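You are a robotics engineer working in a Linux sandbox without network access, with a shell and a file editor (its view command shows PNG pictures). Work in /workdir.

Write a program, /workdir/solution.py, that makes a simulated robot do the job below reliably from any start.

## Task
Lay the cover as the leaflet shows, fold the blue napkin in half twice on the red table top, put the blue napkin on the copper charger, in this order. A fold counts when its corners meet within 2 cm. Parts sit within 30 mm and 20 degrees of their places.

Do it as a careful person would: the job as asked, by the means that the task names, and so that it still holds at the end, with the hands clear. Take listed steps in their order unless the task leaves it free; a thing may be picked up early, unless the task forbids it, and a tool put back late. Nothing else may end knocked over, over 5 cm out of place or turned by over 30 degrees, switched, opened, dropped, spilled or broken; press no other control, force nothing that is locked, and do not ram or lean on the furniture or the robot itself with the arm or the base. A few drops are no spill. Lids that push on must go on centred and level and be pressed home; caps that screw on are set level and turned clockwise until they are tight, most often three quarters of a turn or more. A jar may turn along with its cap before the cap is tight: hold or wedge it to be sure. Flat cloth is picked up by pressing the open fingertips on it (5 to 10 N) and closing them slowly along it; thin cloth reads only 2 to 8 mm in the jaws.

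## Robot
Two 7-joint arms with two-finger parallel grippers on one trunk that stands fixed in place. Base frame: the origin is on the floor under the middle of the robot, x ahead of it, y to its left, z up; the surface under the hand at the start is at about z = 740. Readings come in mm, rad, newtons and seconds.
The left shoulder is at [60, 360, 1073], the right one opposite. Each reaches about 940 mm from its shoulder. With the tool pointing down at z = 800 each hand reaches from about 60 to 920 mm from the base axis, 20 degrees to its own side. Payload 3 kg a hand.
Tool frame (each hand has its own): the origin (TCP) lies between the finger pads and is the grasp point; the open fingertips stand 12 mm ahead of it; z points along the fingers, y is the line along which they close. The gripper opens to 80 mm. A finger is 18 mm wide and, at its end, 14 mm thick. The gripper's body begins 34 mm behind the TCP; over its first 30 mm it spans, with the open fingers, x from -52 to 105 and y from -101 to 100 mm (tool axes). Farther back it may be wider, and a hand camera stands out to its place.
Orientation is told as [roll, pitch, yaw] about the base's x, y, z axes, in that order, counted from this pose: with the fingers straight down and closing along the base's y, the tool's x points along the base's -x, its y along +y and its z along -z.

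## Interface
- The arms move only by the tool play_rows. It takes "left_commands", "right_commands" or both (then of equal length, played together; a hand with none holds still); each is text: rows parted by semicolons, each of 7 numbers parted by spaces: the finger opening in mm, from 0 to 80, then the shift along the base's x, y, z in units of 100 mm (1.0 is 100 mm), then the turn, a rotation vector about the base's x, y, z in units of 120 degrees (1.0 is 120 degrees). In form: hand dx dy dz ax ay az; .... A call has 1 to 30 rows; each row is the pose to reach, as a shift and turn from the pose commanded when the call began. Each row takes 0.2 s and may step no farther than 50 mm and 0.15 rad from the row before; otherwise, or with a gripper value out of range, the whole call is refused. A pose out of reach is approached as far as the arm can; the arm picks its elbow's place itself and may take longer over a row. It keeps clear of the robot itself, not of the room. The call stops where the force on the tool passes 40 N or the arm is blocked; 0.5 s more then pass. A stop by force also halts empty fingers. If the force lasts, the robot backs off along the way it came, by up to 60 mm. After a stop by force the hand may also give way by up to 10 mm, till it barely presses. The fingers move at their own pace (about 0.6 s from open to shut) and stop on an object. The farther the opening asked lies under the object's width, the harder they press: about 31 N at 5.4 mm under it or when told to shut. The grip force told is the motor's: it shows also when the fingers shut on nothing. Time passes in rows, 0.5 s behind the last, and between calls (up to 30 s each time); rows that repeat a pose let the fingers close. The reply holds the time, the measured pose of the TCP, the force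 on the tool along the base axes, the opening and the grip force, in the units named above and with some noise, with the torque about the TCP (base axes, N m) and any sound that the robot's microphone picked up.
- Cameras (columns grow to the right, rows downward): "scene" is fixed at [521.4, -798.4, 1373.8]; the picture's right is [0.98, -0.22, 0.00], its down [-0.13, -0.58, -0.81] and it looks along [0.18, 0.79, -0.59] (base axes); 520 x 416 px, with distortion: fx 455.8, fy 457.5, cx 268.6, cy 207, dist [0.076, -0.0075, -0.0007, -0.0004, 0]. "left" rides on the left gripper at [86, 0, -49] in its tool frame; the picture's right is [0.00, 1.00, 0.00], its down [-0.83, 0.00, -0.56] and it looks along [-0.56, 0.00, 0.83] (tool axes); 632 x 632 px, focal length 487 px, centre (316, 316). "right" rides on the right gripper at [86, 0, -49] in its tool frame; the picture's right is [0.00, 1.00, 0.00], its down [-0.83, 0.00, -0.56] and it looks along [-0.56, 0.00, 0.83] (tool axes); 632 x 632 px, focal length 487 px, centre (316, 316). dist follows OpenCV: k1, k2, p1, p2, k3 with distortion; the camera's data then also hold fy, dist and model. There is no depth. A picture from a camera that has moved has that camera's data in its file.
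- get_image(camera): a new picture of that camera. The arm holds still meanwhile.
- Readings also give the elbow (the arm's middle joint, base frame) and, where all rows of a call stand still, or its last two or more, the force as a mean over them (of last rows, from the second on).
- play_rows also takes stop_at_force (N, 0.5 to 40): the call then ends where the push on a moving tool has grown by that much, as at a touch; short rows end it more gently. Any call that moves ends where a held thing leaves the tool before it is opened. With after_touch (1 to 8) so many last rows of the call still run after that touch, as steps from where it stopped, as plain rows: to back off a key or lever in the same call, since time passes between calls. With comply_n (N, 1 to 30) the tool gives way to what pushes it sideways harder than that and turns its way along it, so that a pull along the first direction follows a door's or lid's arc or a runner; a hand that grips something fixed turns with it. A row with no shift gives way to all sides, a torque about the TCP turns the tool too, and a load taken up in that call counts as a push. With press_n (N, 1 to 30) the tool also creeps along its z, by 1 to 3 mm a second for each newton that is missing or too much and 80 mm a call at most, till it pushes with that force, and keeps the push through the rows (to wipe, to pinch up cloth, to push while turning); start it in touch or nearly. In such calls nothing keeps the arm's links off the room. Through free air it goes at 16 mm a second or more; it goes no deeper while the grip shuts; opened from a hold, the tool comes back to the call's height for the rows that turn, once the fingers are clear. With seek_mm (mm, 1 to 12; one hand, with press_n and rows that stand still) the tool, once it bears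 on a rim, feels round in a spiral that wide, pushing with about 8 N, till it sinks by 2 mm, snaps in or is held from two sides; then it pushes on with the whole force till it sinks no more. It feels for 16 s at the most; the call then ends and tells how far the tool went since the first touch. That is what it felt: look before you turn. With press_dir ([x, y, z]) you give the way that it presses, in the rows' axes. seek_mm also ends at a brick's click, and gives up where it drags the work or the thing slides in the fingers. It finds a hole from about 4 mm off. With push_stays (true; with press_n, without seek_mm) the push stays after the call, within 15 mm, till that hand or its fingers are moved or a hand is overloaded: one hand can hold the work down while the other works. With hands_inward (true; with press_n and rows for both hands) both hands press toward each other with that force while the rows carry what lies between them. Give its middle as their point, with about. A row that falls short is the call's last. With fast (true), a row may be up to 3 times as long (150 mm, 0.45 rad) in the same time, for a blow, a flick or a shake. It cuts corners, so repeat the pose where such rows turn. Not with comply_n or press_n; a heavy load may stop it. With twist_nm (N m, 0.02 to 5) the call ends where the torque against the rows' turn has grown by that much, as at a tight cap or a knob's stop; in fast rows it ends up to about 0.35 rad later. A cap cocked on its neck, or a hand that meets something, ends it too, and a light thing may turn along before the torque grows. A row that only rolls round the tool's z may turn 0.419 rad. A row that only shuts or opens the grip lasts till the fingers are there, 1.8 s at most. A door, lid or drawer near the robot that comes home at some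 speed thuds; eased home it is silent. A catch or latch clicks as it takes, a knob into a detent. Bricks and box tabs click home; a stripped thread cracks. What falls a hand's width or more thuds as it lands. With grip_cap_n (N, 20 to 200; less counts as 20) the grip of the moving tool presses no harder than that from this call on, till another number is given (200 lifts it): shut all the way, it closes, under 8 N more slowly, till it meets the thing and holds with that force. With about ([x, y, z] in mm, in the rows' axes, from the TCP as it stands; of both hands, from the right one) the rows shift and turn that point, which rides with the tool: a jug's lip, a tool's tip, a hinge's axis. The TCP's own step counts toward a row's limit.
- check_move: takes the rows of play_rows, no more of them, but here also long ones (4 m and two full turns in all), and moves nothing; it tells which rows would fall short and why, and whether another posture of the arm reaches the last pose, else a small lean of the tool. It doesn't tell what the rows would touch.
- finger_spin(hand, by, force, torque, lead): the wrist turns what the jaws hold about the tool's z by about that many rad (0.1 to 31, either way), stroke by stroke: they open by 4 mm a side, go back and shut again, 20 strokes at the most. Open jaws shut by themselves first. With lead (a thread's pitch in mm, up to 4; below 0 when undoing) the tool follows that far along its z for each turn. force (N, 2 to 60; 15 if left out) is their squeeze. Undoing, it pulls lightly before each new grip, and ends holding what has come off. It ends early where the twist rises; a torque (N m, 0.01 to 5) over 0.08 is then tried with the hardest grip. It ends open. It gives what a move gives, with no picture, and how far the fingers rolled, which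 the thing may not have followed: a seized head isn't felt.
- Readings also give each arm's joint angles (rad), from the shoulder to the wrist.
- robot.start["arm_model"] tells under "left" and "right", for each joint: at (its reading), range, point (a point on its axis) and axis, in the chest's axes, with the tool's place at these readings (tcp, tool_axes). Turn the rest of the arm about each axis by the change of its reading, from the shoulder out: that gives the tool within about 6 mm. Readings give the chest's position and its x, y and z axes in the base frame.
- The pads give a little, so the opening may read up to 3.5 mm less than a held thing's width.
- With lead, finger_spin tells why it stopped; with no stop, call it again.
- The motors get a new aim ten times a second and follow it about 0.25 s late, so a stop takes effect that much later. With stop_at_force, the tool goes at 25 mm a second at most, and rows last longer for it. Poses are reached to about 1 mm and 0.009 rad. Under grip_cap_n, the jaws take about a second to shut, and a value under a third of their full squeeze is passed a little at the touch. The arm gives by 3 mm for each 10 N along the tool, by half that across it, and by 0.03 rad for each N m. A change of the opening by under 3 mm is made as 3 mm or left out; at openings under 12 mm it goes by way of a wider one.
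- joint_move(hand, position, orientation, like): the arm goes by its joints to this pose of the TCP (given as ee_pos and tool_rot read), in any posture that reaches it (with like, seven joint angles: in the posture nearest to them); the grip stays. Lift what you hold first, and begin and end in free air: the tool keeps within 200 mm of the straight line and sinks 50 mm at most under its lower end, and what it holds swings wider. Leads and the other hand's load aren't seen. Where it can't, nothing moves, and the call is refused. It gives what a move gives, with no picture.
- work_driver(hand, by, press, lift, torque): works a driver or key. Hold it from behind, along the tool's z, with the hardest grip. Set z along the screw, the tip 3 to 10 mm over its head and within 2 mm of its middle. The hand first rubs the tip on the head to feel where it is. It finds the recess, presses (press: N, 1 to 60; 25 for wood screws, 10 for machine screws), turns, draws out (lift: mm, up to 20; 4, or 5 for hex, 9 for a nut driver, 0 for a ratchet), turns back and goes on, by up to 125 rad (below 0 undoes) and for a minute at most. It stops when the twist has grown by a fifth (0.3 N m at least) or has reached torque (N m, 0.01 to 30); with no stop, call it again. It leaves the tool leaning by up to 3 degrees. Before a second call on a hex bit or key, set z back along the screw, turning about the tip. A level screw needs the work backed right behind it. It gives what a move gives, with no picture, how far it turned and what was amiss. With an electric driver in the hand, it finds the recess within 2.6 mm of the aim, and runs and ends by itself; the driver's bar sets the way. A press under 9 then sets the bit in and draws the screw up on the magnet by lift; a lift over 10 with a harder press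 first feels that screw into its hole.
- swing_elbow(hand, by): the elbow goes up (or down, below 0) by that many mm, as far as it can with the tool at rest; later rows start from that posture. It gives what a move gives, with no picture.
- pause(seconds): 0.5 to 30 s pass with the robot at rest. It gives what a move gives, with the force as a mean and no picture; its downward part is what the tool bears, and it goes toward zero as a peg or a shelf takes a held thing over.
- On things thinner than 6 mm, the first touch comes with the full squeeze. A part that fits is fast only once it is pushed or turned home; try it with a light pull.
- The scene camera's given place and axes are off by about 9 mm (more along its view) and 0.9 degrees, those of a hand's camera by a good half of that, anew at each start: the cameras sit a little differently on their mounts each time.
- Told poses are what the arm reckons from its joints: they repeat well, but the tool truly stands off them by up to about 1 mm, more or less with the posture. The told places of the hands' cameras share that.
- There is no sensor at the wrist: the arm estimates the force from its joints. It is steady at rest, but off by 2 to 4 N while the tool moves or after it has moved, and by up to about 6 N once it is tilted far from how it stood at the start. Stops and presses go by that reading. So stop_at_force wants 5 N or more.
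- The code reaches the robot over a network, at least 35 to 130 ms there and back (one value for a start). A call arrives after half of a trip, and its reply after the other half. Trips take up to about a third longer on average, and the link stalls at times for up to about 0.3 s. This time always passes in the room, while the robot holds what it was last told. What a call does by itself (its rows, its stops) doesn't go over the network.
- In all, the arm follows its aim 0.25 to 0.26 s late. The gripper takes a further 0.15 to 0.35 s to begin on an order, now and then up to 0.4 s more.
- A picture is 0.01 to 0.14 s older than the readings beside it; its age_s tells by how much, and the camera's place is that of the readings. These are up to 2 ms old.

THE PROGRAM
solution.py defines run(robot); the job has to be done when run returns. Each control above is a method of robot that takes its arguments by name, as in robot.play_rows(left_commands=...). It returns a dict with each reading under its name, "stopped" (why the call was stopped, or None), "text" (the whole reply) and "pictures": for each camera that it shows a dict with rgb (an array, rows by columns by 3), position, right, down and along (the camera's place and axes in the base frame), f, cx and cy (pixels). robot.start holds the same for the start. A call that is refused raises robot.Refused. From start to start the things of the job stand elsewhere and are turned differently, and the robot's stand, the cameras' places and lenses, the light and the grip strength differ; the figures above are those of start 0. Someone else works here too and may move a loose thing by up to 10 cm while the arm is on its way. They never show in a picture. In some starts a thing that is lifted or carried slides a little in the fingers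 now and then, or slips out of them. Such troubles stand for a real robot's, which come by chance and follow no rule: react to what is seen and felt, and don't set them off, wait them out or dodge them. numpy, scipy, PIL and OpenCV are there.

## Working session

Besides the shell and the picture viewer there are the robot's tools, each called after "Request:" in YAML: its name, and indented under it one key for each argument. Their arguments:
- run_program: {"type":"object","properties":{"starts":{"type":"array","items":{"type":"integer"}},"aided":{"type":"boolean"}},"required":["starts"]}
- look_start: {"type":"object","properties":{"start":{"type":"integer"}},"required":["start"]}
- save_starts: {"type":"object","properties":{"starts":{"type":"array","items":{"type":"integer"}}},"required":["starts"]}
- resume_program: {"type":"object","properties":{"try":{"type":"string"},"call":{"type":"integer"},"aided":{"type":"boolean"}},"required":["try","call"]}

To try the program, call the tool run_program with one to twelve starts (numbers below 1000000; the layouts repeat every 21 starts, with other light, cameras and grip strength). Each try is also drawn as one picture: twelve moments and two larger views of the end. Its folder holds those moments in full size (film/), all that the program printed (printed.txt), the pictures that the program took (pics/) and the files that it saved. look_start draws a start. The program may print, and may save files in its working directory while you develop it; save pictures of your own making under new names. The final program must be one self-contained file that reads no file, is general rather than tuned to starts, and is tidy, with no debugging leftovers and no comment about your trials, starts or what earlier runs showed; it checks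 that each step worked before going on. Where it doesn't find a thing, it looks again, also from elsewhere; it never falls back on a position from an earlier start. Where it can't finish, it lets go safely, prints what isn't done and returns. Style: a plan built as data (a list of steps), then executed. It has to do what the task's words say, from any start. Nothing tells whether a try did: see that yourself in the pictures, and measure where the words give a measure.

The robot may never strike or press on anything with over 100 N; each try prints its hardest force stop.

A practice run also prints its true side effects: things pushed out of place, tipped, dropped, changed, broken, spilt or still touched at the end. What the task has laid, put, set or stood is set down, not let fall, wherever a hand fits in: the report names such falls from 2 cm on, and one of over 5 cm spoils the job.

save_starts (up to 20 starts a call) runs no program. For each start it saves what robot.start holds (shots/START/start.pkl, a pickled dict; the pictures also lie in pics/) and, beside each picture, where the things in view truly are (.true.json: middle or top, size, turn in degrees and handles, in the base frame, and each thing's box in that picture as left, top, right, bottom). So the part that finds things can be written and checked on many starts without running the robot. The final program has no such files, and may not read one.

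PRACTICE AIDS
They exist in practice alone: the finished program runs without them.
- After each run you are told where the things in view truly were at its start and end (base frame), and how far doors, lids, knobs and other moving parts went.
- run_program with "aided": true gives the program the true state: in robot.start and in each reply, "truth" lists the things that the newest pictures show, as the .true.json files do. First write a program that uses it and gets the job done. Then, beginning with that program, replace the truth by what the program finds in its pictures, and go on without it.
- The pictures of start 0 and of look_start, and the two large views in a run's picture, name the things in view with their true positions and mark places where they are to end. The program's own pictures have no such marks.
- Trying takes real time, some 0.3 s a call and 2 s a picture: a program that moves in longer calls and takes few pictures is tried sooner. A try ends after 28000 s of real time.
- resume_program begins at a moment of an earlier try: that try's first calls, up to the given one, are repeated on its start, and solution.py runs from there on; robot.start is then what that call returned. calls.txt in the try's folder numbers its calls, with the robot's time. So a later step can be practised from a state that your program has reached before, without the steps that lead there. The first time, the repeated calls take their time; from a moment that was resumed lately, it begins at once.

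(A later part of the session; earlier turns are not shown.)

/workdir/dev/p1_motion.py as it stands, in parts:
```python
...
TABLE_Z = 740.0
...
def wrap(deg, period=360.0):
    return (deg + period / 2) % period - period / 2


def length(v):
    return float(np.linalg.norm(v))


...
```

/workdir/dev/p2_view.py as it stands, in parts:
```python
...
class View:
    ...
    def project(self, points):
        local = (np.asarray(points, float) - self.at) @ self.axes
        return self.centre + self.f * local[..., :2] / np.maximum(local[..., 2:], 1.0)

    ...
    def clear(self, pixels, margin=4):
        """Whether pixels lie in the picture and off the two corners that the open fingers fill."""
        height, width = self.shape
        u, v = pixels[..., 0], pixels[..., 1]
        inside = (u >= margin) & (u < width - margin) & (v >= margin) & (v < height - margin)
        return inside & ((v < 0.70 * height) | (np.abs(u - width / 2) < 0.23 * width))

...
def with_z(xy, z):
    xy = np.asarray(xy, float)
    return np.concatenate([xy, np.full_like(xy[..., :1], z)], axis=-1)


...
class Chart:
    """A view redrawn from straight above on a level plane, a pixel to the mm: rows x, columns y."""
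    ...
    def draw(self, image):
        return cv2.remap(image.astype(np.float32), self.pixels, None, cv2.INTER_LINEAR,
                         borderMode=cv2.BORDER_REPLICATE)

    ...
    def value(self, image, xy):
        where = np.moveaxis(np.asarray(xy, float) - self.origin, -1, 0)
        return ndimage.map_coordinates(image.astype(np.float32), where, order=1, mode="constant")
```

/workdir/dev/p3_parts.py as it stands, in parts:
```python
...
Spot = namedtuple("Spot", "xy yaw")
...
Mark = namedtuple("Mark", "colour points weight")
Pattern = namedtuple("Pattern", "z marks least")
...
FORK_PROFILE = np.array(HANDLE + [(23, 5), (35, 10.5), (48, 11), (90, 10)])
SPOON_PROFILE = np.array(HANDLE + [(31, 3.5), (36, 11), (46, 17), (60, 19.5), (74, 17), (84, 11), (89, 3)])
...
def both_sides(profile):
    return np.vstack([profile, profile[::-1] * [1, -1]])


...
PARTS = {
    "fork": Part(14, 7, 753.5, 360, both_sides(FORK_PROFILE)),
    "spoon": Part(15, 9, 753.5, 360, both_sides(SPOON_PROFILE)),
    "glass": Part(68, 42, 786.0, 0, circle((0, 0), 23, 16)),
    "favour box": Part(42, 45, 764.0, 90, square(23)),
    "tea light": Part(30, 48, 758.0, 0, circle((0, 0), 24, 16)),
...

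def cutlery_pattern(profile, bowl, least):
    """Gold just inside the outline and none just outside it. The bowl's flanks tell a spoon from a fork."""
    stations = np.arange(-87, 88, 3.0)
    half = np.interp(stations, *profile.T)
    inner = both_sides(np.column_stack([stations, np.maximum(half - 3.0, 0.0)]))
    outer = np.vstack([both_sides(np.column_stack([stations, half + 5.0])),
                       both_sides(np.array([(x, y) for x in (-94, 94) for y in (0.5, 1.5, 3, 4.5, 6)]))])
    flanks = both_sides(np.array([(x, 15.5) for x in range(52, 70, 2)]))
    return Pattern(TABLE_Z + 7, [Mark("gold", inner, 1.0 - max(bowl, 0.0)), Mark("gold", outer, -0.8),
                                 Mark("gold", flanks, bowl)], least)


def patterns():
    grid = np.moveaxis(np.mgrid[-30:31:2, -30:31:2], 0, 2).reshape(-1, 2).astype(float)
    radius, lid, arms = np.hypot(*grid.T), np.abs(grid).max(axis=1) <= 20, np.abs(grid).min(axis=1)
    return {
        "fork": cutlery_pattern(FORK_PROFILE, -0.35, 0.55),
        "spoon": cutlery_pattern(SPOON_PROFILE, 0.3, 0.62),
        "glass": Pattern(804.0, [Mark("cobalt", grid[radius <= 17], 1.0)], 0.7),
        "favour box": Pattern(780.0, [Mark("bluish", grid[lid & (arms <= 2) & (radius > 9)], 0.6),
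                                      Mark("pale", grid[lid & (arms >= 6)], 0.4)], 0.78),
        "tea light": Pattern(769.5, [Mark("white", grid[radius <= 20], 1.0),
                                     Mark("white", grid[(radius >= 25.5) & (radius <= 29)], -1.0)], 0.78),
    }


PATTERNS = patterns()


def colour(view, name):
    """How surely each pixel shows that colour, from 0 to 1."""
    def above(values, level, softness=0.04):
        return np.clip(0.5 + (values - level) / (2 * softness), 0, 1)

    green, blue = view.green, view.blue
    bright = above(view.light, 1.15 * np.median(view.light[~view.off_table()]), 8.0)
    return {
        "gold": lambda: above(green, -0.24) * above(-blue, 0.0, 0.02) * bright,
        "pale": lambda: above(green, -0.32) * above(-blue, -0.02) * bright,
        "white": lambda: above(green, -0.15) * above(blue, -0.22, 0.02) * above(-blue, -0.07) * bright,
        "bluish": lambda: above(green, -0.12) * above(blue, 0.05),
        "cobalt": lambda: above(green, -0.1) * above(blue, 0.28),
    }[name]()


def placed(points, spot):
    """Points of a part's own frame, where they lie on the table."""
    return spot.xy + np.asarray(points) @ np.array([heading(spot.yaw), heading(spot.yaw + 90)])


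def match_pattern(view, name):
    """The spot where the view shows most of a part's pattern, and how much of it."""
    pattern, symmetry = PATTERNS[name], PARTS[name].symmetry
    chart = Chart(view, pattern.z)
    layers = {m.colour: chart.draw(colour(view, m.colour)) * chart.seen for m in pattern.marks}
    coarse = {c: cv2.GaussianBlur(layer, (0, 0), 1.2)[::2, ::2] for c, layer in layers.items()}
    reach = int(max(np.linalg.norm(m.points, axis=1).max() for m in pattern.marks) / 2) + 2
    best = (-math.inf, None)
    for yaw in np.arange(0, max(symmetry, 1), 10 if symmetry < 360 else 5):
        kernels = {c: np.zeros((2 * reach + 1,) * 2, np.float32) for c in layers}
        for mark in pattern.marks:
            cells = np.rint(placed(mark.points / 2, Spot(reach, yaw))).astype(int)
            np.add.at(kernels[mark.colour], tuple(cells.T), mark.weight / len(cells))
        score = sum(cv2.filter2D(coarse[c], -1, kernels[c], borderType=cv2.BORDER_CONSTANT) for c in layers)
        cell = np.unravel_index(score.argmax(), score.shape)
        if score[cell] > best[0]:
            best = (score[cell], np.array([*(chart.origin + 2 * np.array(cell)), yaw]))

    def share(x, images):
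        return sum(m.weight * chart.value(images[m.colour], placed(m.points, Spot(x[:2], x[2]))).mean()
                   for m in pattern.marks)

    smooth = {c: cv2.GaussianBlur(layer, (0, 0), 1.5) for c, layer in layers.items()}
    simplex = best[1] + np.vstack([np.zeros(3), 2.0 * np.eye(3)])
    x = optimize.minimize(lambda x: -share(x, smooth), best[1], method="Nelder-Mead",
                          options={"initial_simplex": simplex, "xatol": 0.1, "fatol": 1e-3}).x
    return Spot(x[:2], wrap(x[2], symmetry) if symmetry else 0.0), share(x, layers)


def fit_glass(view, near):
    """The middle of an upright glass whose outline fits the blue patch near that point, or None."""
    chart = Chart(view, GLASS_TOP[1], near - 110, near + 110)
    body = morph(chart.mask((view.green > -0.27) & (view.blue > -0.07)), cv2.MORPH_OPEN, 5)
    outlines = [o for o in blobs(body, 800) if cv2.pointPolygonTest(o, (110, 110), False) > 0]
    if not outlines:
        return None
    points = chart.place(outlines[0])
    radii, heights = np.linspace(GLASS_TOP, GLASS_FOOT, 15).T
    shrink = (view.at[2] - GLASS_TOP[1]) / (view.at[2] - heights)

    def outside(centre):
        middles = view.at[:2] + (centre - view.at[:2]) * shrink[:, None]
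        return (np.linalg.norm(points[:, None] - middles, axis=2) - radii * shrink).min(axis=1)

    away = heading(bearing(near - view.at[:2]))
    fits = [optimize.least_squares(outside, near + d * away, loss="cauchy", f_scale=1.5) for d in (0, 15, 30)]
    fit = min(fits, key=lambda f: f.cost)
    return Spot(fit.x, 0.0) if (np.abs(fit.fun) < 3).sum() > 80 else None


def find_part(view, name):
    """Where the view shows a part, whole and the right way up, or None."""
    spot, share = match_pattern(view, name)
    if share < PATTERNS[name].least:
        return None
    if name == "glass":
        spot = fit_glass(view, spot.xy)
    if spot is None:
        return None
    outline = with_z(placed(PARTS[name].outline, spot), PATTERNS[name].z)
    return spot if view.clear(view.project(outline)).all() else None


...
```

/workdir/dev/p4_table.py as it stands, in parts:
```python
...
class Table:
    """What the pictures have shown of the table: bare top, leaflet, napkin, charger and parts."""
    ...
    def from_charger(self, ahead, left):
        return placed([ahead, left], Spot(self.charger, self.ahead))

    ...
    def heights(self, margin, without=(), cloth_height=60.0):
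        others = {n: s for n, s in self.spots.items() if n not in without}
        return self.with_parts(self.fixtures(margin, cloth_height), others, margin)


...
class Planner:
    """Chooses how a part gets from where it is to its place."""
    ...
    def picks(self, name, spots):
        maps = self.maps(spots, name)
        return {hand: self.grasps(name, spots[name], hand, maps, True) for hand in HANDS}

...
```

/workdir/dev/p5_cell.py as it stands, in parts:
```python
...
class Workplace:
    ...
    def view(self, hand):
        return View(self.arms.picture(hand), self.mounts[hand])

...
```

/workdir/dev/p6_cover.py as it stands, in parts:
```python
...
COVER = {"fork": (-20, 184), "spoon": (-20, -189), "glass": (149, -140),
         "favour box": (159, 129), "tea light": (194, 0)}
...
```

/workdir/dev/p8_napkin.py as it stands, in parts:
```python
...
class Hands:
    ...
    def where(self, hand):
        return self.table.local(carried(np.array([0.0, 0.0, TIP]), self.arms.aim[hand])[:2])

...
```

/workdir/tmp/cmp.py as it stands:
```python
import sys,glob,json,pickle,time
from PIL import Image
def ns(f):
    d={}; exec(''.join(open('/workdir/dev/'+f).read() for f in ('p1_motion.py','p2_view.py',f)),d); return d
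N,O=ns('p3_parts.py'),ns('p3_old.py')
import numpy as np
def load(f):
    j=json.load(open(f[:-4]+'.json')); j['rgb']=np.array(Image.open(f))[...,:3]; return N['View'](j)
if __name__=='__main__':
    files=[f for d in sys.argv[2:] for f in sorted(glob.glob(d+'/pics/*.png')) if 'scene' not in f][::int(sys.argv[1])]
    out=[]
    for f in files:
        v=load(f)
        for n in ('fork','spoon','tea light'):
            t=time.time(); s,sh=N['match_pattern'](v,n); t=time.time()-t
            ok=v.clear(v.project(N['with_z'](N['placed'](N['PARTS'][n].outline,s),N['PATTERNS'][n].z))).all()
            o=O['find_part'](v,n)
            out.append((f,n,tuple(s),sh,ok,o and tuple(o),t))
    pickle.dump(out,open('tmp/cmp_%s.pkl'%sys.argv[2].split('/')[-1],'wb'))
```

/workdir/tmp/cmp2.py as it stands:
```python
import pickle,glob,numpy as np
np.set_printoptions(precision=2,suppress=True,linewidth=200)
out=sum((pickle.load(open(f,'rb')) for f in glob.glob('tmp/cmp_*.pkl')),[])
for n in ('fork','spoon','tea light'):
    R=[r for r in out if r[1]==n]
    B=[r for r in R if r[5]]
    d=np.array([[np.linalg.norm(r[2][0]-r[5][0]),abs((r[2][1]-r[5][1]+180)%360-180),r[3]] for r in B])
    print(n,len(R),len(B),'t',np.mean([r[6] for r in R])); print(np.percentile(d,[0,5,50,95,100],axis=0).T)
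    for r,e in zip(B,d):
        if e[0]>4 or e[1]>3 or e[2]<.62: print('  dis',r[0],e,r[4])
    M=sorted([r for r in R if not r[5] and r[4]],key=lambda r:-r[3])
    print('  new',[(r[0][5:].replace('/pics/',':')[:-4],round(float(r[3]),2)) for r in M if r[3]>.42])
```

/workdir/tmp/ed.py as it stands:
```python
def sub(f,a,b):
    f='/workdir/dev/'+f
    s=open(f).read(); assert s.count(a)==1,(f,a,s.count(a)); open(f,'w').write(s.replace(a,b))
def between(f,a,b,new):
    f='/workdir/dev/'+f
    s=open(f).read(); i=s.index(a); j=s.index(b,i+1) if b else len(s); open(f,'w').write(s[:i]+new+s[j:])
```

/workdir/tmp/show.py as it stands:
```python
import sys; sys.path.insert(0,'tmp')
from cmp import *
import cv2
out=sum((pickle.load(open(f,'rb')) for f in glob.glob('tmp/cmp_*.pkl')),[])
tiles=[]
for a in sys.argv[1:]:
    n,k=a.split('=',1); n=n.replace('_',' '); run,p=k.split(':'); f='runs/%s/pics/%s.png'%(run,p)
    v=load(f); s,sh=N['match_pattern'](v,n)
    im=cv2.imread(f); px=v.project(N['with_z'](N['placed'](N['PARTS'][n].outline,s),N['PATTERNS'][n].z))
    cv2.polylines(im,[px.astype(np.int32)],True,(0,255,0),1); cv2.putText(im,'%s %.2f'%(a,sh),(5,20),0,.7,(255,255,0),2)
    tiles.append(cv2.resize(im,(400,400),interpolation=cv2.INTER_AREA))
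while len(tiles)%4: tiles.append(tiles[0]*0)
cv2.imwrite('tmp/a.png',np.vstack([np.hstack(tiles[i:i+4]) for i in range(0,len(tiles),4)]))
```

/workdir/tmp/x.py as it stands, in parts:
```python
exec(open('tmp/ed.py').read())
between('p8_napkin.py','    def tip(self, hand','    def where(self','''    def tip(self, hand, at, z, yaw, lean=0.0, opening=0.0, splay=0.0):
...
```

View /workdir/tmp/a.png

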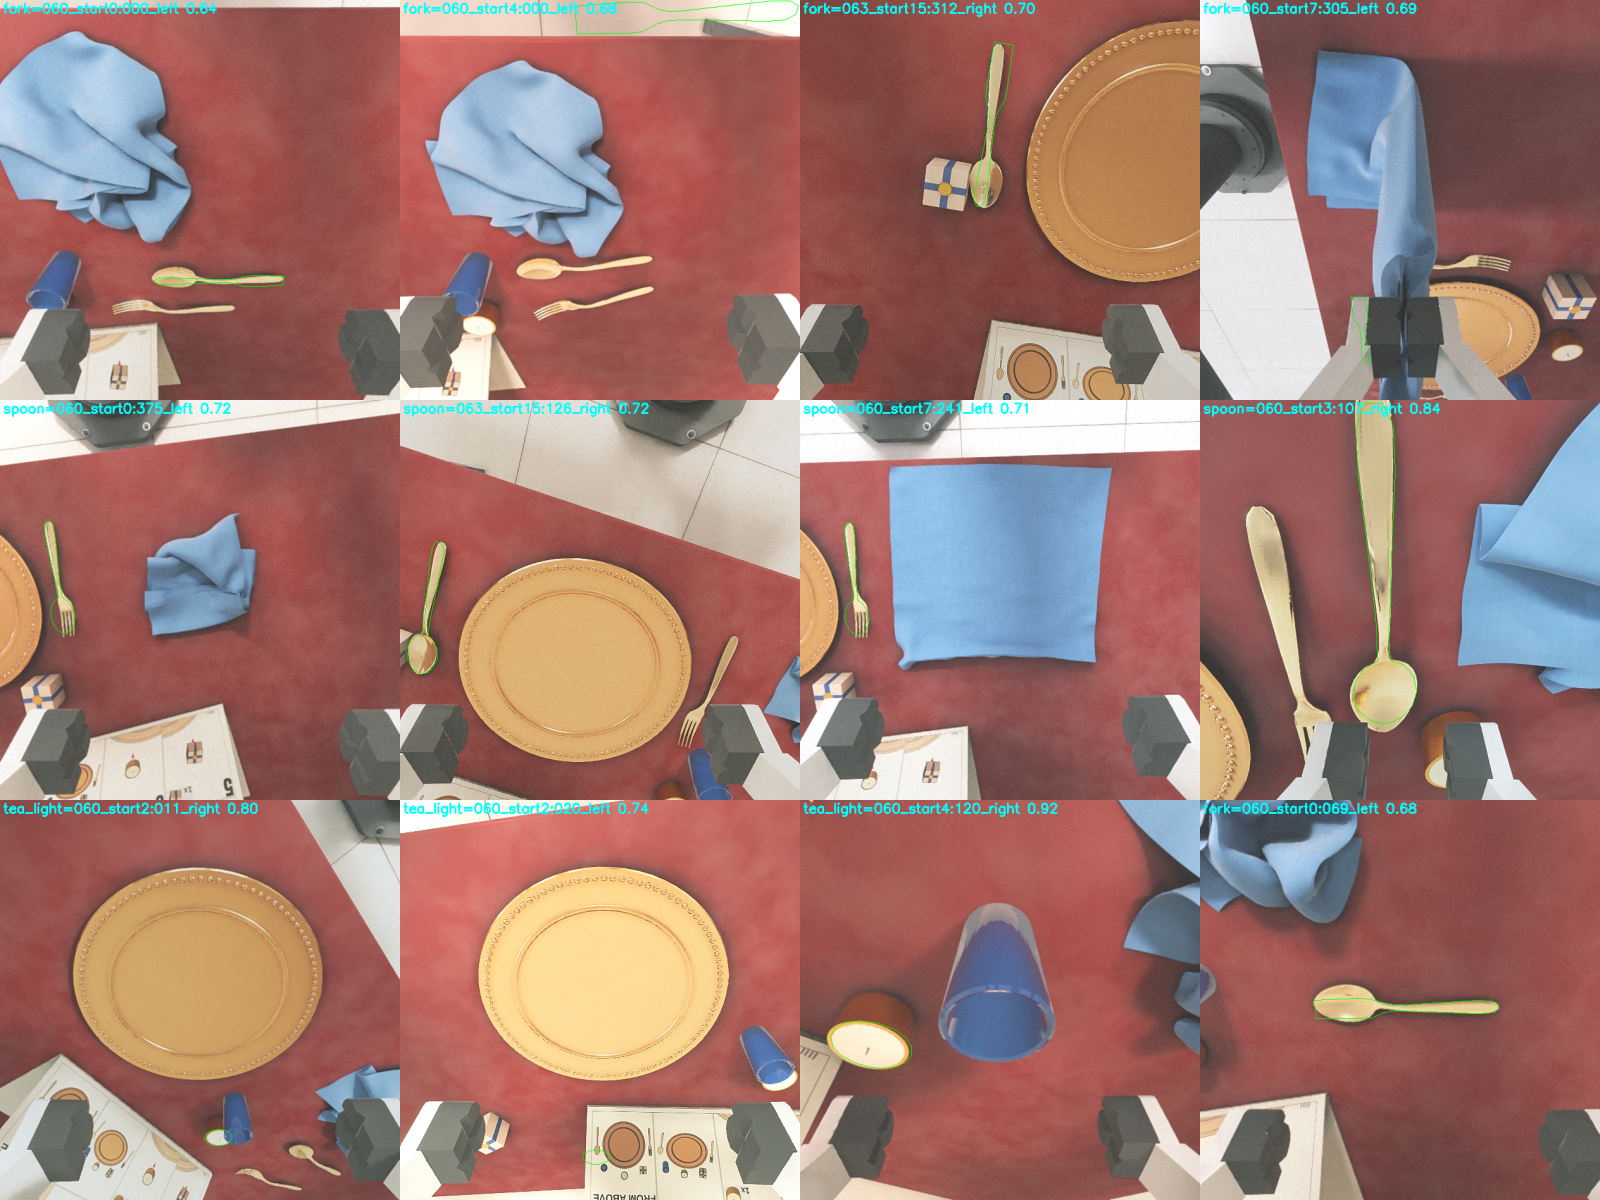

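```bash
cd /workdir; python3 - <<'E'
exec(open('tmp/ed.py').read())
between('p3_parts.py','def match_pattern','def fit_glass','''@functools.lru_cache(maxsize=8)
def match_pattern(view, name):
    """The spot where the view shows most of a part's pattern, and how much of it. What is unseen counts against it."""
    marks, symmetry, chart = PATTERNS[name].marks, PARTS[name].symmetry, Chart(view, PATTERNS[name].z)
    layers = [np.where(chart.seen, chart.draw(colour(view, m.colour)), np.float32(m.weight < 0)) for m in marks]
    smooth = [cv2.GaussianBlur(layer, (0, 0), 1.4) for layer in layers]
    reach = int(max(np.linalg.norm(m.points, axis=1).max() for m in marks) / 2) + 2
    best = (-math.inf, None)
    for yaw in np.arange(0, max(symmetry, 1), 10 if symmetry < 360 else 5):
        score = 0.0
        for mark, layer in zip(marks, smooth):
            kernel = np.zeros((2 * reach + 1,) * 2, np.float32)
            cells = np.rint(placed(mark.points / 2, Spot(reach, yaw))).astype(int)
            np.add.at(kernel, tuple(cells.T), mark.weight / len(cells))
            score += cv2.filter2D(layer[::2, ::2], -1, kernel, borderType=cv2.BORDER_REPLICATE)
        cell = np.unravel_index(score.argmax(), score.shape)
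        if score[cell] > best[0]:
            best = (score[cell], np.array([*(chart.origin + 2 * np.array(cell)), yaw]))

    def share(x, images):
        return sum(m.weight * chart.value(image, placed(m.points, Spot(x[:2], x[2]))).mean()
                   for m, image in zip(marks, images))

    simplex = best[1] + np.vstack([np.zeros(3), 2.0 * np.eye(3)])
    x = optimize.minimize(lambda x: -share(x, smooth), best[1], method="Nelder-Mead",
                          options={"initial_simplex": simplex, "xatol": 0.1, "fatol": 1e-3}).x
    return Spot(x[:2], wrap(x[2], symmetry) if symmetry else 0.0), share(x, layers)


''')
between('p3_parts.py','def cutlery_pattern','def patterns','''def cutlery_pattern(profile):
    """Gold just inside the outline and none just outside it."""
    stations = np.arange(-87, 88, 3.0)
    half = np.interp(stations, *profile.T)
    inner = both_sides(np.column_stack([stations, np.maximum(half - 3.0, 0.0)]))
    outer = np.vstack([np.column_stack([stations, half + 5.0]), list(itertools.product((-94, 94), (0.5, 2, 3, 4, 6)))])
    return Pattern(TABLE_Z + 7, [Mark("gold", inner, 1.0), Mark("gold", both_sides(outer), -1.0)], 0.68)


''')
sub('p3_parts.py','cutlery_pattern(FORK_PROFILE, -0.35, 0.55)','cutlery_pattern(FORK_PROFILE)')
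sub('p3_parts.py','cutlery_pattern(SPOON_PROFILE, 0.3, 0.62)','cutlery_pattern(SPOON_PROFILE)')
sub('p3_parts.py','PATTERNS = patterns()\n','PATTERNS = patterns()\nLOOKALIKE = {"fork": "spoon", "spoon": "fork"}\n')
sub('p3_parts.py','''    if name == "glass":
        spot = fit_glass''','''    if name in LOOKALIKE:
        rival, better = match_pattern(view, LOOKALIKE[name])
        if better > share and length(rival.xy - spot.xy) < 25:
            return None
    if name == "glass":
        spot = fit_glass''')
sub('p2_view.py','ndimage.map_coordinates(image.astype(np.float32), where','ndimage.map_coordinates(np.asarray(image, np.float32), where')
s=open('tmp/cmp.py').read()
s=s.replace("for n in ('fork','spoon','tea light'):","for n in ('fork','spoon','tea light','favour box','glass'):").replace("ok=v.clear(v.project(N['with_z'](N['placed'](N['PARTS'][n].outline,s),N['PATTERNS'][n].z))).all()","ok=N['find_part'](v,n); s=ok or s; ok=ok is not None")
open('tmp/cmp.py','w').write(s)
s=open('tmp/cmp2.py').read()
s=s.replace("('fork','spoon','tea light')","('fork','spoon','tea light','favour box','glass')").replace("e[2]<.62","not r[4]").replace("if r[3]>.42])","]); print('  nearly',[(r[0][5:].replace('/pics/',':')[:-4],round(float(r[3]),2)) for r in sorted(R,key=lambda r:-r[3]) if not r[5] and not r[4]][:6])")
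open('tmp/cmp2.py','w').write(s)
E
export OMP_NUM_THREADS=1; time (python3 tmp/cmp.py 3 runs/060_start{0,1,2,3,4,5,7,14} & python3 tmp/cmp.py 4 runs/063_start{6,8,9,10,12,15,16,17}; wait); python3 tmp/cmp2.py
```

```text
fork 380 101 t 0.4608457239050614
[[  0.06   0.14   0.71 112.01 123.82]
 [  0.     0.01   0.12  13.37  19.1 ]
 [  0.73   0.76   0.87   0.92   0.95]]
  dis runs/060_start0/pics/000_left.png [89.88  3.45  0.78] True
  dis runs/060_start0/pics/034_left.png [90.82  0.91  0.79] False
  dis runs/060_start0/pics/051_left.png [91.86  0.35  0.8 ] False
  dis runs/060_start1/pics/000_left.png [105.35  14.65   0.8 ] False
  dis runs/060_start1/pics/034_left.png [107.95  16.68   0.8 ] False
  dis runs/060_start1/pics/051_left.png [109.46  19.1    0.81] False
  dis runs/060_start2/pics/000_left.png [112.17   8.7    0.82] False
  dis runs/060_start2/pics/051_left.png [114.79  10.97   0.8 ] False
  dis runs/060_start3/pics/266_left.png [1.28 0.03 0.76] False
  dis runs/060_start4/pics/000_left.png [74.99  7.99  0.8 ] False
  dis runs/060_start4/pics/273_left.png [2.05 0.4  0.73] False
  dis runs/060_start4/pics/366_left.png [0.9  0.6  0.77] False
  dis runs/060_start4/pics/381_left.png [1.89 0.9  0.76] False
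  dis runs/060_start4/pics/396_left.png [1.22 0.92 0.77] False
  dis runs/060_start5/pics/000_left.png [95.56 10.62  0.74] False
  dis runs/060_start5/pics/034_left.png [98.47 13.08  0.83] False
  dis runs/060_start5/pics/071_left.png [98.01 13.37  0.81] False
  dis runs/060_start14/pics/032_left.png [104.26  12.09   0.79] False
  dis runs/063_start6/pics/000_left.png [83.43  3.83  0.77] False
  dis runs/063_start6/pics/240_left.png [1.27 0.83 0.73] False
  dis runs/063_start9/pics/051_left.png [67.87  6.57  0.8 ] False
  dis runs/063_start10/pics/000_left.png [112.01  12.14   0.79] False
  dis runs/063_start10/pics/036_left.png [112.59  14.18   0.79] False
  dis runs/063_start10/pics/072_left.png [114.56  15.46   0.8 ] False
  dis runs/063_start17/pics/032_left.png [123.82  13.09   0.79] False
  new [('060_start3:356_left', 0.9), ('060_start3:326_left', 0.89), ('060_start3:311_left', 0.89), ('060_start3:341_left', 0.88), ('060_start1:172_right', 0.88), ('063_start15:312_right', 0.87), ('063_start10:193_left', 0.86), ('063_start15:126_right', 0.86), ('063_start15:239_right', 0.8)]
  nearly [('060_start7:148_left', 0.86), ('060_start2:310_left', 0.86), ('060_start3:074_left', 0.85), ('063_start15:058_left', 0.83), ('060_start2:069_left', 0.82), ('063_start15:117_right', 0.82)]
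spoon 380 48 t 0.2748588147916292
[[0.2  0.3  1.21 2.95 3.4 ]
 [0.   0.01 0.1  0.3  0.43]
 [0.76 0.81 0.98 1.   1.  ]]
  dis runs/060_start0/pics/000_left.png [0.93 0.2  0.78] False
  new [('063_start15:035_left', 0.98), ('063_start12:049_left', 0.97), ('063_start17:311_right', 0.9), ('063_start15:117_right', 0.9), ('063_start15:184_right', 0.89), ('063_start15:108_right', 0.89), ('060_start3:090_left', 0.88), ('060_start3:107_right', 0.83), ('063_start10:093_left', 0.81), ('063_start8:115_right', 0.81), ('060_start4:366_left', 0.78), ('063_start6:240_left', 0.78), ('060_start3:266_left', 0.78), ('060_start4:396_left', 0.78), ('060_start4:273_left', 0.78), ('060_start4:381_left', 0.78), ('063_start15:239_right', 0.69)]
  nearly [('060_start3:036_left', 1.0), ('063_start9:071_left', 0.98), ('063_start17:086_left', 0.93), ('063_start16:051_left', 0.92), ('063_start6:036_left', 0.91), ('063_start16:071_left', 0.88)]
tea light 380 72 t 0.030238078142467296
[[0.   0.   0.05 1.68 2.01]
 [0.   0.   0.   0.   0.  ]
 [0.87 0.95 1.   1.   1.  ]]
  new [('063_start10:117_left', 1.0), ('063_start6:176_right', 1.0), ('063_start6:157_right', 1.0), ('060_start5:165_left', 1.0), ('063_start6:204_right', 1.0), ('063_start10:170_right', 1.0), ('063_start6:330_right', 1.0), ('063_start6:215_right', 1.0), ('060_start0:087_right', 1.0), ('063_start6:341_right', 1.0), ('063_start6:322_right', 0.99), ('060_start4:120_right', 0.92), ('060_start5:117_right', 0.88), ('060_start2:011_right', 0.8)]
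  nearly [('060_start1:000_left', 0.76), ('060_start14:001_right', 0.73), ('060_start3:090_left', 0.71), ('063_start16:291_left', 0.69), ('060_start4:341_left', 0.69), ('060_start7:001_right', 0.67)]
favour box 380 60 t 0.07650712038341322
[[0.   0.   0.04 0.09 0.8 ]
 [0.   0.   0.04 0.14 0.41]
 [0.83 0.92 1.   1.   1.  ]]
  new []
  nearly [('060_start14:149_right', 1.0), ('060_start3:139_right', 0.99), ('063_start15:261_right', 0.99), ('063_start6:176_right', 0.97), ('060_start2:152_right', 0.91), ('060_start5:187_right', 0.9)]
glass 380 60 t 0.017037128147326018
[[0.   0.   0.   0.   0.  ]
 [0.   0.   0.   0.   0.  ]
 [0.7  0.77 0.98 1.   1.  ]]
  new []
  nearly [('063_start12:000_left', 1.0), ('060_start7:040_right', 0.99), ('063_start15:350_left', 0.99), ('063_start6:000_left', 0.98), ('060_start2:020_left', 0.98), ('060_start2:004_right', 0.98)]
real	4m29.756s
user	7m51.032s
sys	0m7.921s
```

```bash
cd /workdir; python3 - <<'E'
exec(open('tmp/ed.py').read())
between('p3_parts.py','def cutlery_pattern','def patterns','''def cutlery_pattern(profile, bowl):
    """Gold just inside the outline and none just outside it. Where a bowl has its flanks, only a spoon is gold."""
    stations = np.arange(-87, 88, 3.0)
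    half = np.interp(stations, *profile.T)
    inner = both_sides(np.column_stack([stations, np.maximum(half - 3.0, 0.0)]))
    outer = np.vstack([np.column_stack([stations, half + 5.0]), list(itertools.product((-94, 94), (0.5, 2, 3, 4, 6)))])
    flanks = both_sides(np.array(list(itertools.product(range(52, 70, 2), (12.5, 15.5) if bowl else (15.5, 18)))))
    marks = [Mark("gold", inner, 0.55), Mark("gold", flanks, 0.45)] if bowl else \\
            [Mark("gold", inner, 1.0), Mark("gold", np.vstack([flanks, -flanks]), -0.8)]
    return Pattern(TABLE_Z + 7, [*marks, Mark("gold", both_sides(outer), -0.8)], 0.72)


''')
sub('p3_parts.py','cutlery_pattern(FORK_PROFILE)','cutlery_pattern(FORK_PROFILE, bowl=False)')
sub('p3_parts.py','cutlery_pattern(SPOON_PROFILE)','cutlery_pattern(SPOON_PROFILE, bowl=True)')
sub('p3_parts.py','LOOKALIKE = {"fork": "spoon", "spoon": "fork"}\n','')
sub('p3_parts.py','''    if name in LOOKALIKE:
        rival, better = match_pattern(view, LOOKALIKE[name])
        if better > share and length(rival.xy - spot.xy) < 25:
            return None
''','')
between('p3_parts.py','@functools.lru_cache(maxsize=8)','    best = (-math.inf, None)','''def match_pattern(view, name):
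    """The spot where the view shows most of a part's pattern, and how much of it."""
    marks, symmetry, chart = PATTERNS[name].marks, PARTS[name].symmetry, Chart(view, PATTERNS[name].z)
    layers = {c: chart.draw(colour(view, c)) * chart.seen for c in {mark.colour for mark in marks}}
    smooth = {c: cv2.GaussianBlur(layer, (0, 0), 1.4) for c, layer in layers.items()}
    reach = int(max(np.linalg.norm(mark.points, axis=1).max() for mark in marks) / 2) + 2
''')
between('p3_parts.py','        score = 0.0\n','        cell = np.unravel','''        kernels = {c: np.zeros((2 * reach + 1,) * 2, np.float32) for c in layers}
        for mark in marks:
            cells = np.rint(placed(mark.points / 2, Spot(reach, yaw))).astype(int)
            np.add.at(kernels[mark.colour], tuple(cells.T), mark.weight / len(cells))
        score = sum(cv2.filter2D(smooth[c][::2, ::2], -1, kernels[c], borderType=cv2.BORDER_CONSTANT) for c in layers)
''')
sub('p3_parts.py','''        return sum(m.weight * chart.value(image, placed(m.points, Spot(x[:2], x[2]))).mean()
                   for m, image in zip(marks, images))
''','''        return sum(m.weight * chart.value(images[m.colour], placed(m.points, Spot(x[:2], x[2]))).mean() for m in marks)
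''')
sub('p3_parts.py','''    return Spot(x[:2], wrap(x[2], symmetry) if symmetry else 0.0), share(x, layers)
''','''    spot = Spot(x[:2], wrap(x[2], symmetry) if symmetry else 0.0)
    in_view = chart.value(chart.seen, placed(np.vstack([mark.points for mark in marks]), spot)).mean() > 0.97
    return spot, share(x, layers) * in_view
''')
sub('p3_parts.py','''    if spot is None:
        return None
    outline = with_z(placed(PARTS[name].outline, spot), PATTERNS[name].z)
    return spot if view.clear(view.project(outline)).all() else None
''','''    if spot is None:
        return None
    outline = with_z(placed(PARTS[name].outline, spot), PATTERNS[name].z)
    return spot if view.clear(view.project(outline)).all() else None
''')
s=open('tmp/cmp.py').read()
s=s.replace("'tea light','favour box','glass'","'tea light'").replace("ok=N['find_part'](v,n); s=ok or s; ok=ok is not None","ok=sh>N['PATTERNS'][n].least and v.clear(v.project(N['with_z'](N['placed'](N['PARTS'][n].outline,s),N['PATTERNS'][n].z))).all()")
open('tmp/cmp.py','w').write(s)
s=open('tmp/cmp2.py').read().replace(",'favour box','glass'","")
open('tmp/cmp2.py','w').write(s)
E
export OMP_NUM_THREADS=1; time (python3 tmp/cmp.py 3 runs/060_start{0,1,2,3,4,5,7,14} & python3 tmp/cmp.py 4 runs/063_start{6,8,9,10,12,15,16,17}; wait); python3 tmp/cmp2.py
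```

```text
fork 380 101 t 0.23508429213574059
[[  0.09   0.2    0.67  83.64 376.11]
 [  0.     0.01   0.13   3.61  16.06]
 [  0.     0.61   0.88   0.93   0.95]]
  dis runs/060_start0/pics/000_left.png [90.45  3.67  0.6 ] False
  dis runs/060_start1/pics/000_left.png [105.09  14.47   0.62] False
  dis runs/060_start2/pics/000_left.png [1.61 0.49 0.61] False
  dis runs/060_start4/pics/000_left.png [376.11  16.06   0.  ] False
  dis runs/060_start4/pics/273_left.png [2.09 0.05 0.72] False
  dis runs/060_start5/pics/000_left.png [97.01 11.    0.59] False
  dis runs/063_start6/pics/000_left.png [83.64  3.61  0.61] False
  dis runs/063_start6/pics/240_left.png [1.03 0.17 0.  ] False
  dis runs/063_start10/pics/000_left.png [111.62  11.78   0.62] False
  dis runs/063_start17/pics/321_left.png [1.45 0.   0.  ] False
  new [('060_start3:326_left', 0.91), ('060_start3:356_left', 0.91), ('060_start3:341_left', 0.91), ('063_start10:193_left', 0.88), ('060_start1:172_right', 0.87), ('063_start15:126_right', 0.86), ('063_start15:312_right', 0.73)]
  nearly [('060_start2:310_left', 0.88), ('060_start7:082_left', 0.67), ('063_start6:115_right', 0.65), ('060_start0:069_left', 0.65), ('063_start16:100_right', 0.64), ('060_start5:100_left', 0.63)]
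spoon 380 48 t 0.23359552684583162
[[0.08 0.33 1.23 3.01 3.65]
 [0.01 0.02 0.12 0.52 0.55]
 [0.84 0.86 0.97 1.   1.  ]]
  new [('063_start12:049_left', 0.99), ('063_start15:035_left', 0.98), ('063_start17:311_right', 0.92), ('060_start3:090_left', 0.92), ('063_start15:117_right', 0.92), ('063_start15:184_right', 0.91), ('063_start8:115_right', 0.85), ('063_start15:108_right', 0.83)]
  nearly [('060_start5:027_left', 0.68), ('063_start15:126_right', 0.67), ('063_start15:312_right', 0.64), ('060_start4:286_left', 0.64), ('063_start17:236_right', 0.63), ('060_start0:345_left', 0.62)]
tea light 380 72 t 0.0218430337152983
[[0.   0.   0.04 1.02 2.  ]
 [0.   0.   0.   0.   0.  ]
 [0.   0.93 1.   1.   1.  ]]
  dis runs/063_start8/pics/095_left.png [0.03 0.   0.  ] False
  new [('063_start10:117_left', 1.0), ('063_start6:176_right', 1.0), ('063_start6:157_right', 1.0), ('063_start6:322_right', 1.0), ('060_start5:165_left', 1.0), ('063_start6:204_right', 1.0), ('063_start10:170_right', 1.0), ('063_start6:330_right', 1.0), ('063_start6:215_right', 1.0), ('060_start0:087_right', 1.0), ('063_start6:341_right', 1.0), ('060_start4:120_right', 0.92), ('060_start2:011_right', 0.8)]
  nearly [('060_start3:090_left', 0.71), ('060_start5:042_right', 0.65), ('063_start17:253_right', 0.65), ('060_start5:147_right', 0.64), ('060_start7:271_left', 0.63), ('060_start7:284_left', 0.6)]
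real	2m10.838s
user	3m45.274s
sys	0m4.448s
```

```bash
cd /workdir; python3 tmp/show.py fork=063_start15:312_right fork=060_start7:082_left fork=060_start4:273_left fork=060_start2:000_left spoon=060_start5:027_left spoon=063_start15:126_right spoon=063_start15:312_right spoon=063_start17:236_right
```

```text
(no output)
```

View /workdir/tmp/a.png

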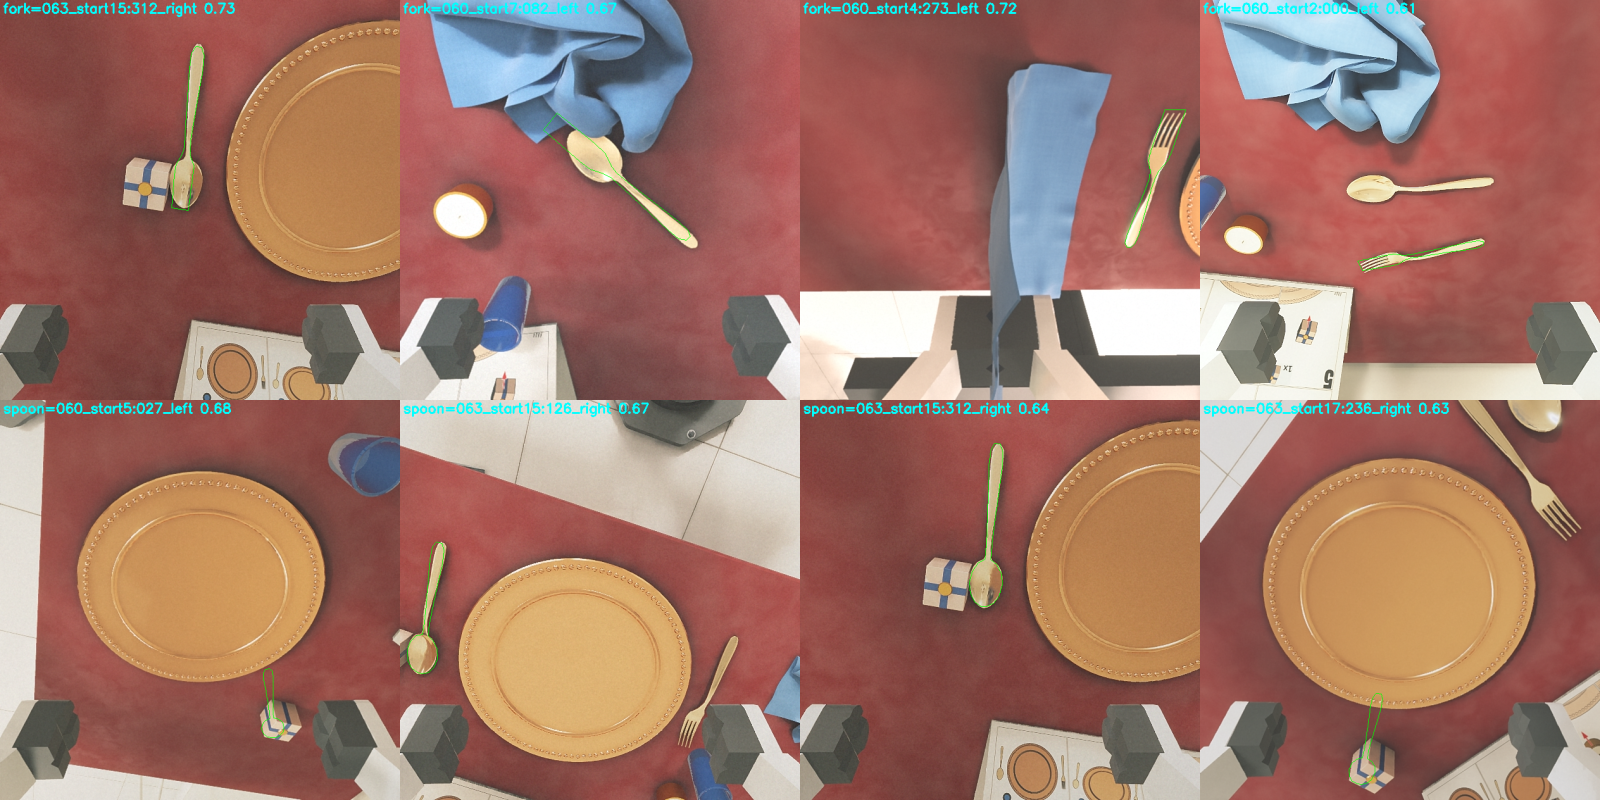

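```bash
cd /workdir; python3 tmp/col.py 2>&1 | tail -48; python3 - <<'E'
import sys; sys.path.insert(0,'tmp')
from cmp import *
v=load('runs/063_start15/pics/312_right.png')
np.set_printoptions(precision=2,suppress=True,linewidth=220)
print(v.green[285,262:330:3]); print(v.blue[285,262:330:3]); print(v.light[285,262:330:3].round())
E
```

```text
 [  0.     0.     0.     0.     0.  ]
 [ 72.58  85.75 106.46 131.69 147.77]]
bowl 58
[[-0.31 -0.17 -0.09 -0.03 -0.  ]
 [-0.35 -0.34 -0.24 -0.16 -0.1 ]
 [ 0.32  0.41  0.5   0.58  0.62]
 [-0.3  -0.28 -0.21 -0.12 -0.08]
 [ 0.7   1.62  1.77  1.89  1.99]]
napkin 54
[[0.14 0.15 0.21 0.28 0.33]
 [0.1  0.11 0.14 0.2  0.21]
 [0.76 0.79 0.81 0.83 0.84]
 [0.14 0.16 0.19 0.21 0.22]
 [1.31 1.43 1.6  1.74 1.8 ]]
charger 60
[[-0.4  -0.35 -0.24 -0.19 -0.17]
 [-0.51 -0.47 -0.43 -0.38 -0.38]
 [ 0.13  0.2   0.34  0.41  0.42]
 [-0.42 -0.42 -0.39 -0.35 -0.34]
 [ 1.46  1.52  1.66  1.74  1.77]]
light 43
[[-0.06 -0.05 -0.02  0.02  0.06]
 [-0.11 -0.09 -0.05 -0.   -0.  ]
 [ 0.5   0.5   0.58  0.61  0.63]
 [-0.07 -0.04 -0.01  0.04  0.05]
 [ 1.82  1.92  2.13  2.36  2.45]]
glass 35
[[0.26 0.27 0.31 0.38 0.39]
 [0.3  0.34 0.37 0.42 0.43]
 [0.81 0.82 0.9  0.97 1.01]
 [0.37 0.38 0.42 0.44 0.45]
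 [0.9  0.93 1.02 1.13 1.15]]
box 23
[[-0.19 -0.17 -0.08 -0.03 -0.01]
 [-0.23 -0.18 -0.12 -0.05 -0.02]
 [ 0.35  0.36  0.47  0.56  0.61]
 [-0.15 -0.13 -0.07 -0.01  0.  ]
 [ 1.18  1.77  2.02  2.19  2.21]]

bowl [-0.25  0.58 -0.11] sd 0.051 -> 0.049 [-1.    1.8  -0.27] sd 0.055 -> 0.040
napkin [ 0.98 -0.03  0.22] sd 0.038 -> 0.015 [0.36 0.6  0.14] sd 0.029 -> 0.013
charger [-0.48  0.84 -0.25] sd 0.049 -> 0.045 [-0.23  1.07 -0.44] sd 0.030 -> 0.021
light [ 0.24  0.21 -0.02] sd 0.024 -> 0.020 [-0.25  0.85 -0.06] sd 0.028 -> 0.024
glass [0.2  0.11 0.31] sd 0.034 -> 0.033 [-0.21  1.15  0.37] sd 0.028 -> 0.016
box [-0.65  1.61 -0.09] sd 0.044 -> 0.033 [-0.59  1.96 -0.11] sd 0.046 -> 0.031
[-0.51, -0.08, 76.1] [-0.07, -0.16, 191.38] (Spot(xy=array([ 844.08, -166.14]), yaw=0.0), np.float32(0.9946308))
[-0.58, -0.08, 95.19] [-0.05, -0.09, 224.16] (Spot(xy=array([709.,  82.]), yaw=0.0), np.float32(1.0))
[-0.53, -0.07, 89.39] [-0.06, -0.12, 219.6] (Spot(xy=array([707.99,  85.02]), yaw=0.0), np.float32(0.9998891))
[-0.11 -0.19 -0.19 -0.19 -0.16 -0.14 -0.13 -0.12 -0.13 -0.12 -0.12 -0.11 -0.11 -0.27 -0.37 -0.35 -0.35 -0.36 -0.34 -0.32 -0.4  -0.41 -0.47]
[-0.15 -0.2  -0.29 -0.35 -0.34 -0.32 -0.31 -0.3  -0.31 -0.31 -0.29 -0.27 -0.26 -0.38 -0.38 -0.37 -0.34 -0.35 -0.37 -0.27 -0.09 -0.08 -0.07]
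[191. 125. 127. 152. 163. 169. 171. 173. 172. 171. 174. 177. 181. 135. 119. 118. 120. 121. 123. 118.  71.  75.  79.]
```

```bash
cd /workdir; python3 - <<'E'
exec(open('tmp/ed.py').read())
sub('p3_parts.py','''"gold": lambda: above(green, -0.24) * above(-blue, 0.0, 0.02) * bright,''','''"gold": lambda: np.maximum(above(green, -0.24) * above(-blue, 0.0, 0.02) * bright, above(-blue, 0.21)),''')
sub('p3_parts.py','Mark("gold", inner, 0.55), Mark("gold", flanks, 0.45)','Mark("gold", inner, 0.62), Mark("gold", flanks, 0.38)')
sub('p3_parts.py','.mean() > 0.97','.mean() > 0.93')
E
export OMP_NUM_THREADS=1; time (python3 tmp/cmp.py 5 runs/060_start{0,1,2,3,4,5,7,14} & python3 tmp/cmp.py 3 runs/063_start{6,12,15,17}; wait); python3 tmp/cmp2.py
```

```text
fork 260 69 t 0.2554657321709853
[[  0.01   0.1    0.55  87.39 376.11]
 [  0.     0.01   0.11   4.52  16.06]
 [  0.     0.62   0.96   0.99   1.  ]]
  dis runs/060_start0/pics/000_left.png [90.32  4.31  0.61] False
  dis runs/060_start1/pics/000_left.png [104.99  14.18   0.61] False
  dis runs/060_start3/pics/000_left.png [0.73 0.87 0.72] False
  dis runs/060_start4/pics/000_left.png [376.11  16.06   0.  ] False
  dis runs/060_start4/pics/034_left.png [4.17 0.29 0.99] True
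  dis runs/060_start7/pics/271_left.png [2.4  0.25 0.72] False
  dis runs/063_start6/pics/000_left.png [82.99  4.66  0.6 ] False
  dis runs/063_start17/pics/000_left.png [119.92  15.34   0.62] False
  new [('060_start2:338_left', 0.98), ('060_start3:321_left', 0.97), ('060_start4:202_right', 0.93), ('063_start17:120_left', 0.93), ('060_start3:189_right', 0.89)]
  nearly [('063_start15:237_right', 0.94), ('063_start15:171_right', 0.9), ('063_start17:053_left', 0.89), ('060_start7:148_left', 0.89), ('060_start14:071_left', 0.88), ('060_start3:074_left', 0.86)]
spoon 260 31 t 0.25288820083324726
[[0.1  0.27 0.76 3.25 3.39]
 [0.   0.01 0.1  0.4  0.49]
 [0.8  0.82 0.98 1.   1.  ]]
  new [('063_start12:049_left', 0.99), ('063_start15:037_left', 0.98), ('060_start3:105_right', 0.97), ('063_start15:243_right', 0.96), ('063_start15:171_right', 0.95), ('060_start0:072_left', 0.94), ('063_start15:177_right', 0.94), ('063_start15:115_right', 0.94), ('063_start17:270_left', 0.92), ('063_start15:252_right', 0.92), ('063_start17:311_right', 0.92), ('063_start15:108_right', 0.91), ('063_start17:112_right', 0.91), ('063_start15:333_right', 0.87)]
  nearly [('060_start4:049_left', 0.92), ('060_start1:072_left', 0.92), ('063_start15:308_right', 0.89), ('060_start7:234_left', 0.69), ('060_start2:275_left', 0.69), ('060_start0:355_left', 0.69)]
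tea light 260 46 t 0.02359927434187669
[[0.   0.   0.04 0.97 1.06]
 [0.   0.   0.   0.   0.  ]
 [0.94 1.   1.   1.   1.  ]]
  new [('063_start6:178_right', 1.0), ('063_start6:118_right', 1.0), ('063_start6:338_left', 1.0), ('060_start5:165_left', 1.0), ('063_start6:324_right', 1.0), ('063_start6:330_right', 1.0), ('060_start5:114_left', 1.0), ('063_start6:101_right', 1.0), ('063_start6:202_right', 0.99), ('063_start6:208_right', 0.99), ('063_start6:011_right', 0.99)]
  nearly [('060_start4:064_left', 1.0), ('060_start14:007_right', 1.0), ('060_start14:152_right', 0.71), ('060_start3:334_left', 0.66), ('060_start3:359_left', 0.65), ('063_start17:253_right', 0.65)]
real	1m26.207s
user	2m46.899s
sys	0m3.431s
```

```bash
cd /workdir; cat > tmp/pl.py <<'E'
import sys,pickle,time
exec(''.join(open('/workdir/dev/'+f).read() for f in ('p1_motion.py','p2_view.py','p3_parts.py','p4_table.py','p5_cell.py','p6_cover.py')))
np.set_printoptions(precision=0,suppress=True,linewidth=200)
def table(f):
    d=pickle.load(open(f,'rb'))[0]; t=Table(); vars(t).update(d); t.spots={k:Spot(*s) for k,s in t.spots.items()}; return t
def draw(t,f='tmp/a.png'):
    h=t.heights(3.0); im=np.dstack([np.clip(h*4,0,255),t.bare*90,np.clip(h,0,255)]).astype(np.uint8)[::-1,::-1]
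    cv2.imwrite(f,cv2.resize(im,None,fx=2,fy=2))
if __name__=='__main__':
    t=table('runs/063_start12/s_54.pkl'); print(t.spots,t.charger); draw(t)
    P=Planner(t); goals={n:Spot(t.from_charger(*at),t.ahead) for n,at in COVER.items()}
    print(P.picks('fork',t.spots)); print(P.picks('fork',{'fork':t.spots['fork']}))
E
python3 tmp/pl.py; ls runs/063_start12/pics | grep png | tail -4; python3 dev/mont.py tmp/b.png 2 632 $(ls runs/063_start12/pics/*.png | tail -2)
```

```text
{'fork': Spot(xy=array([878., 207.]), yaw=-84.61390428850464), 'spoon': Spot(xy=array([723., 244.]), yaw=-82.56759957434059), 'tea light': Spot(xy=array([805.,  60.]), yaw=0.0), 'glass': Spot(xy=array([704.,  56.]), yaw=0.0), 'favour box': Spot(xy=array([ 739., -408.]), yaw=np.float64(-1.559969150945399))} [ 650. -170.]
{'left': {}, 'right': {}}
{'left': {}, 'right': {}}
052_left.png
055_left.png
064_left.png
066_left.png
```

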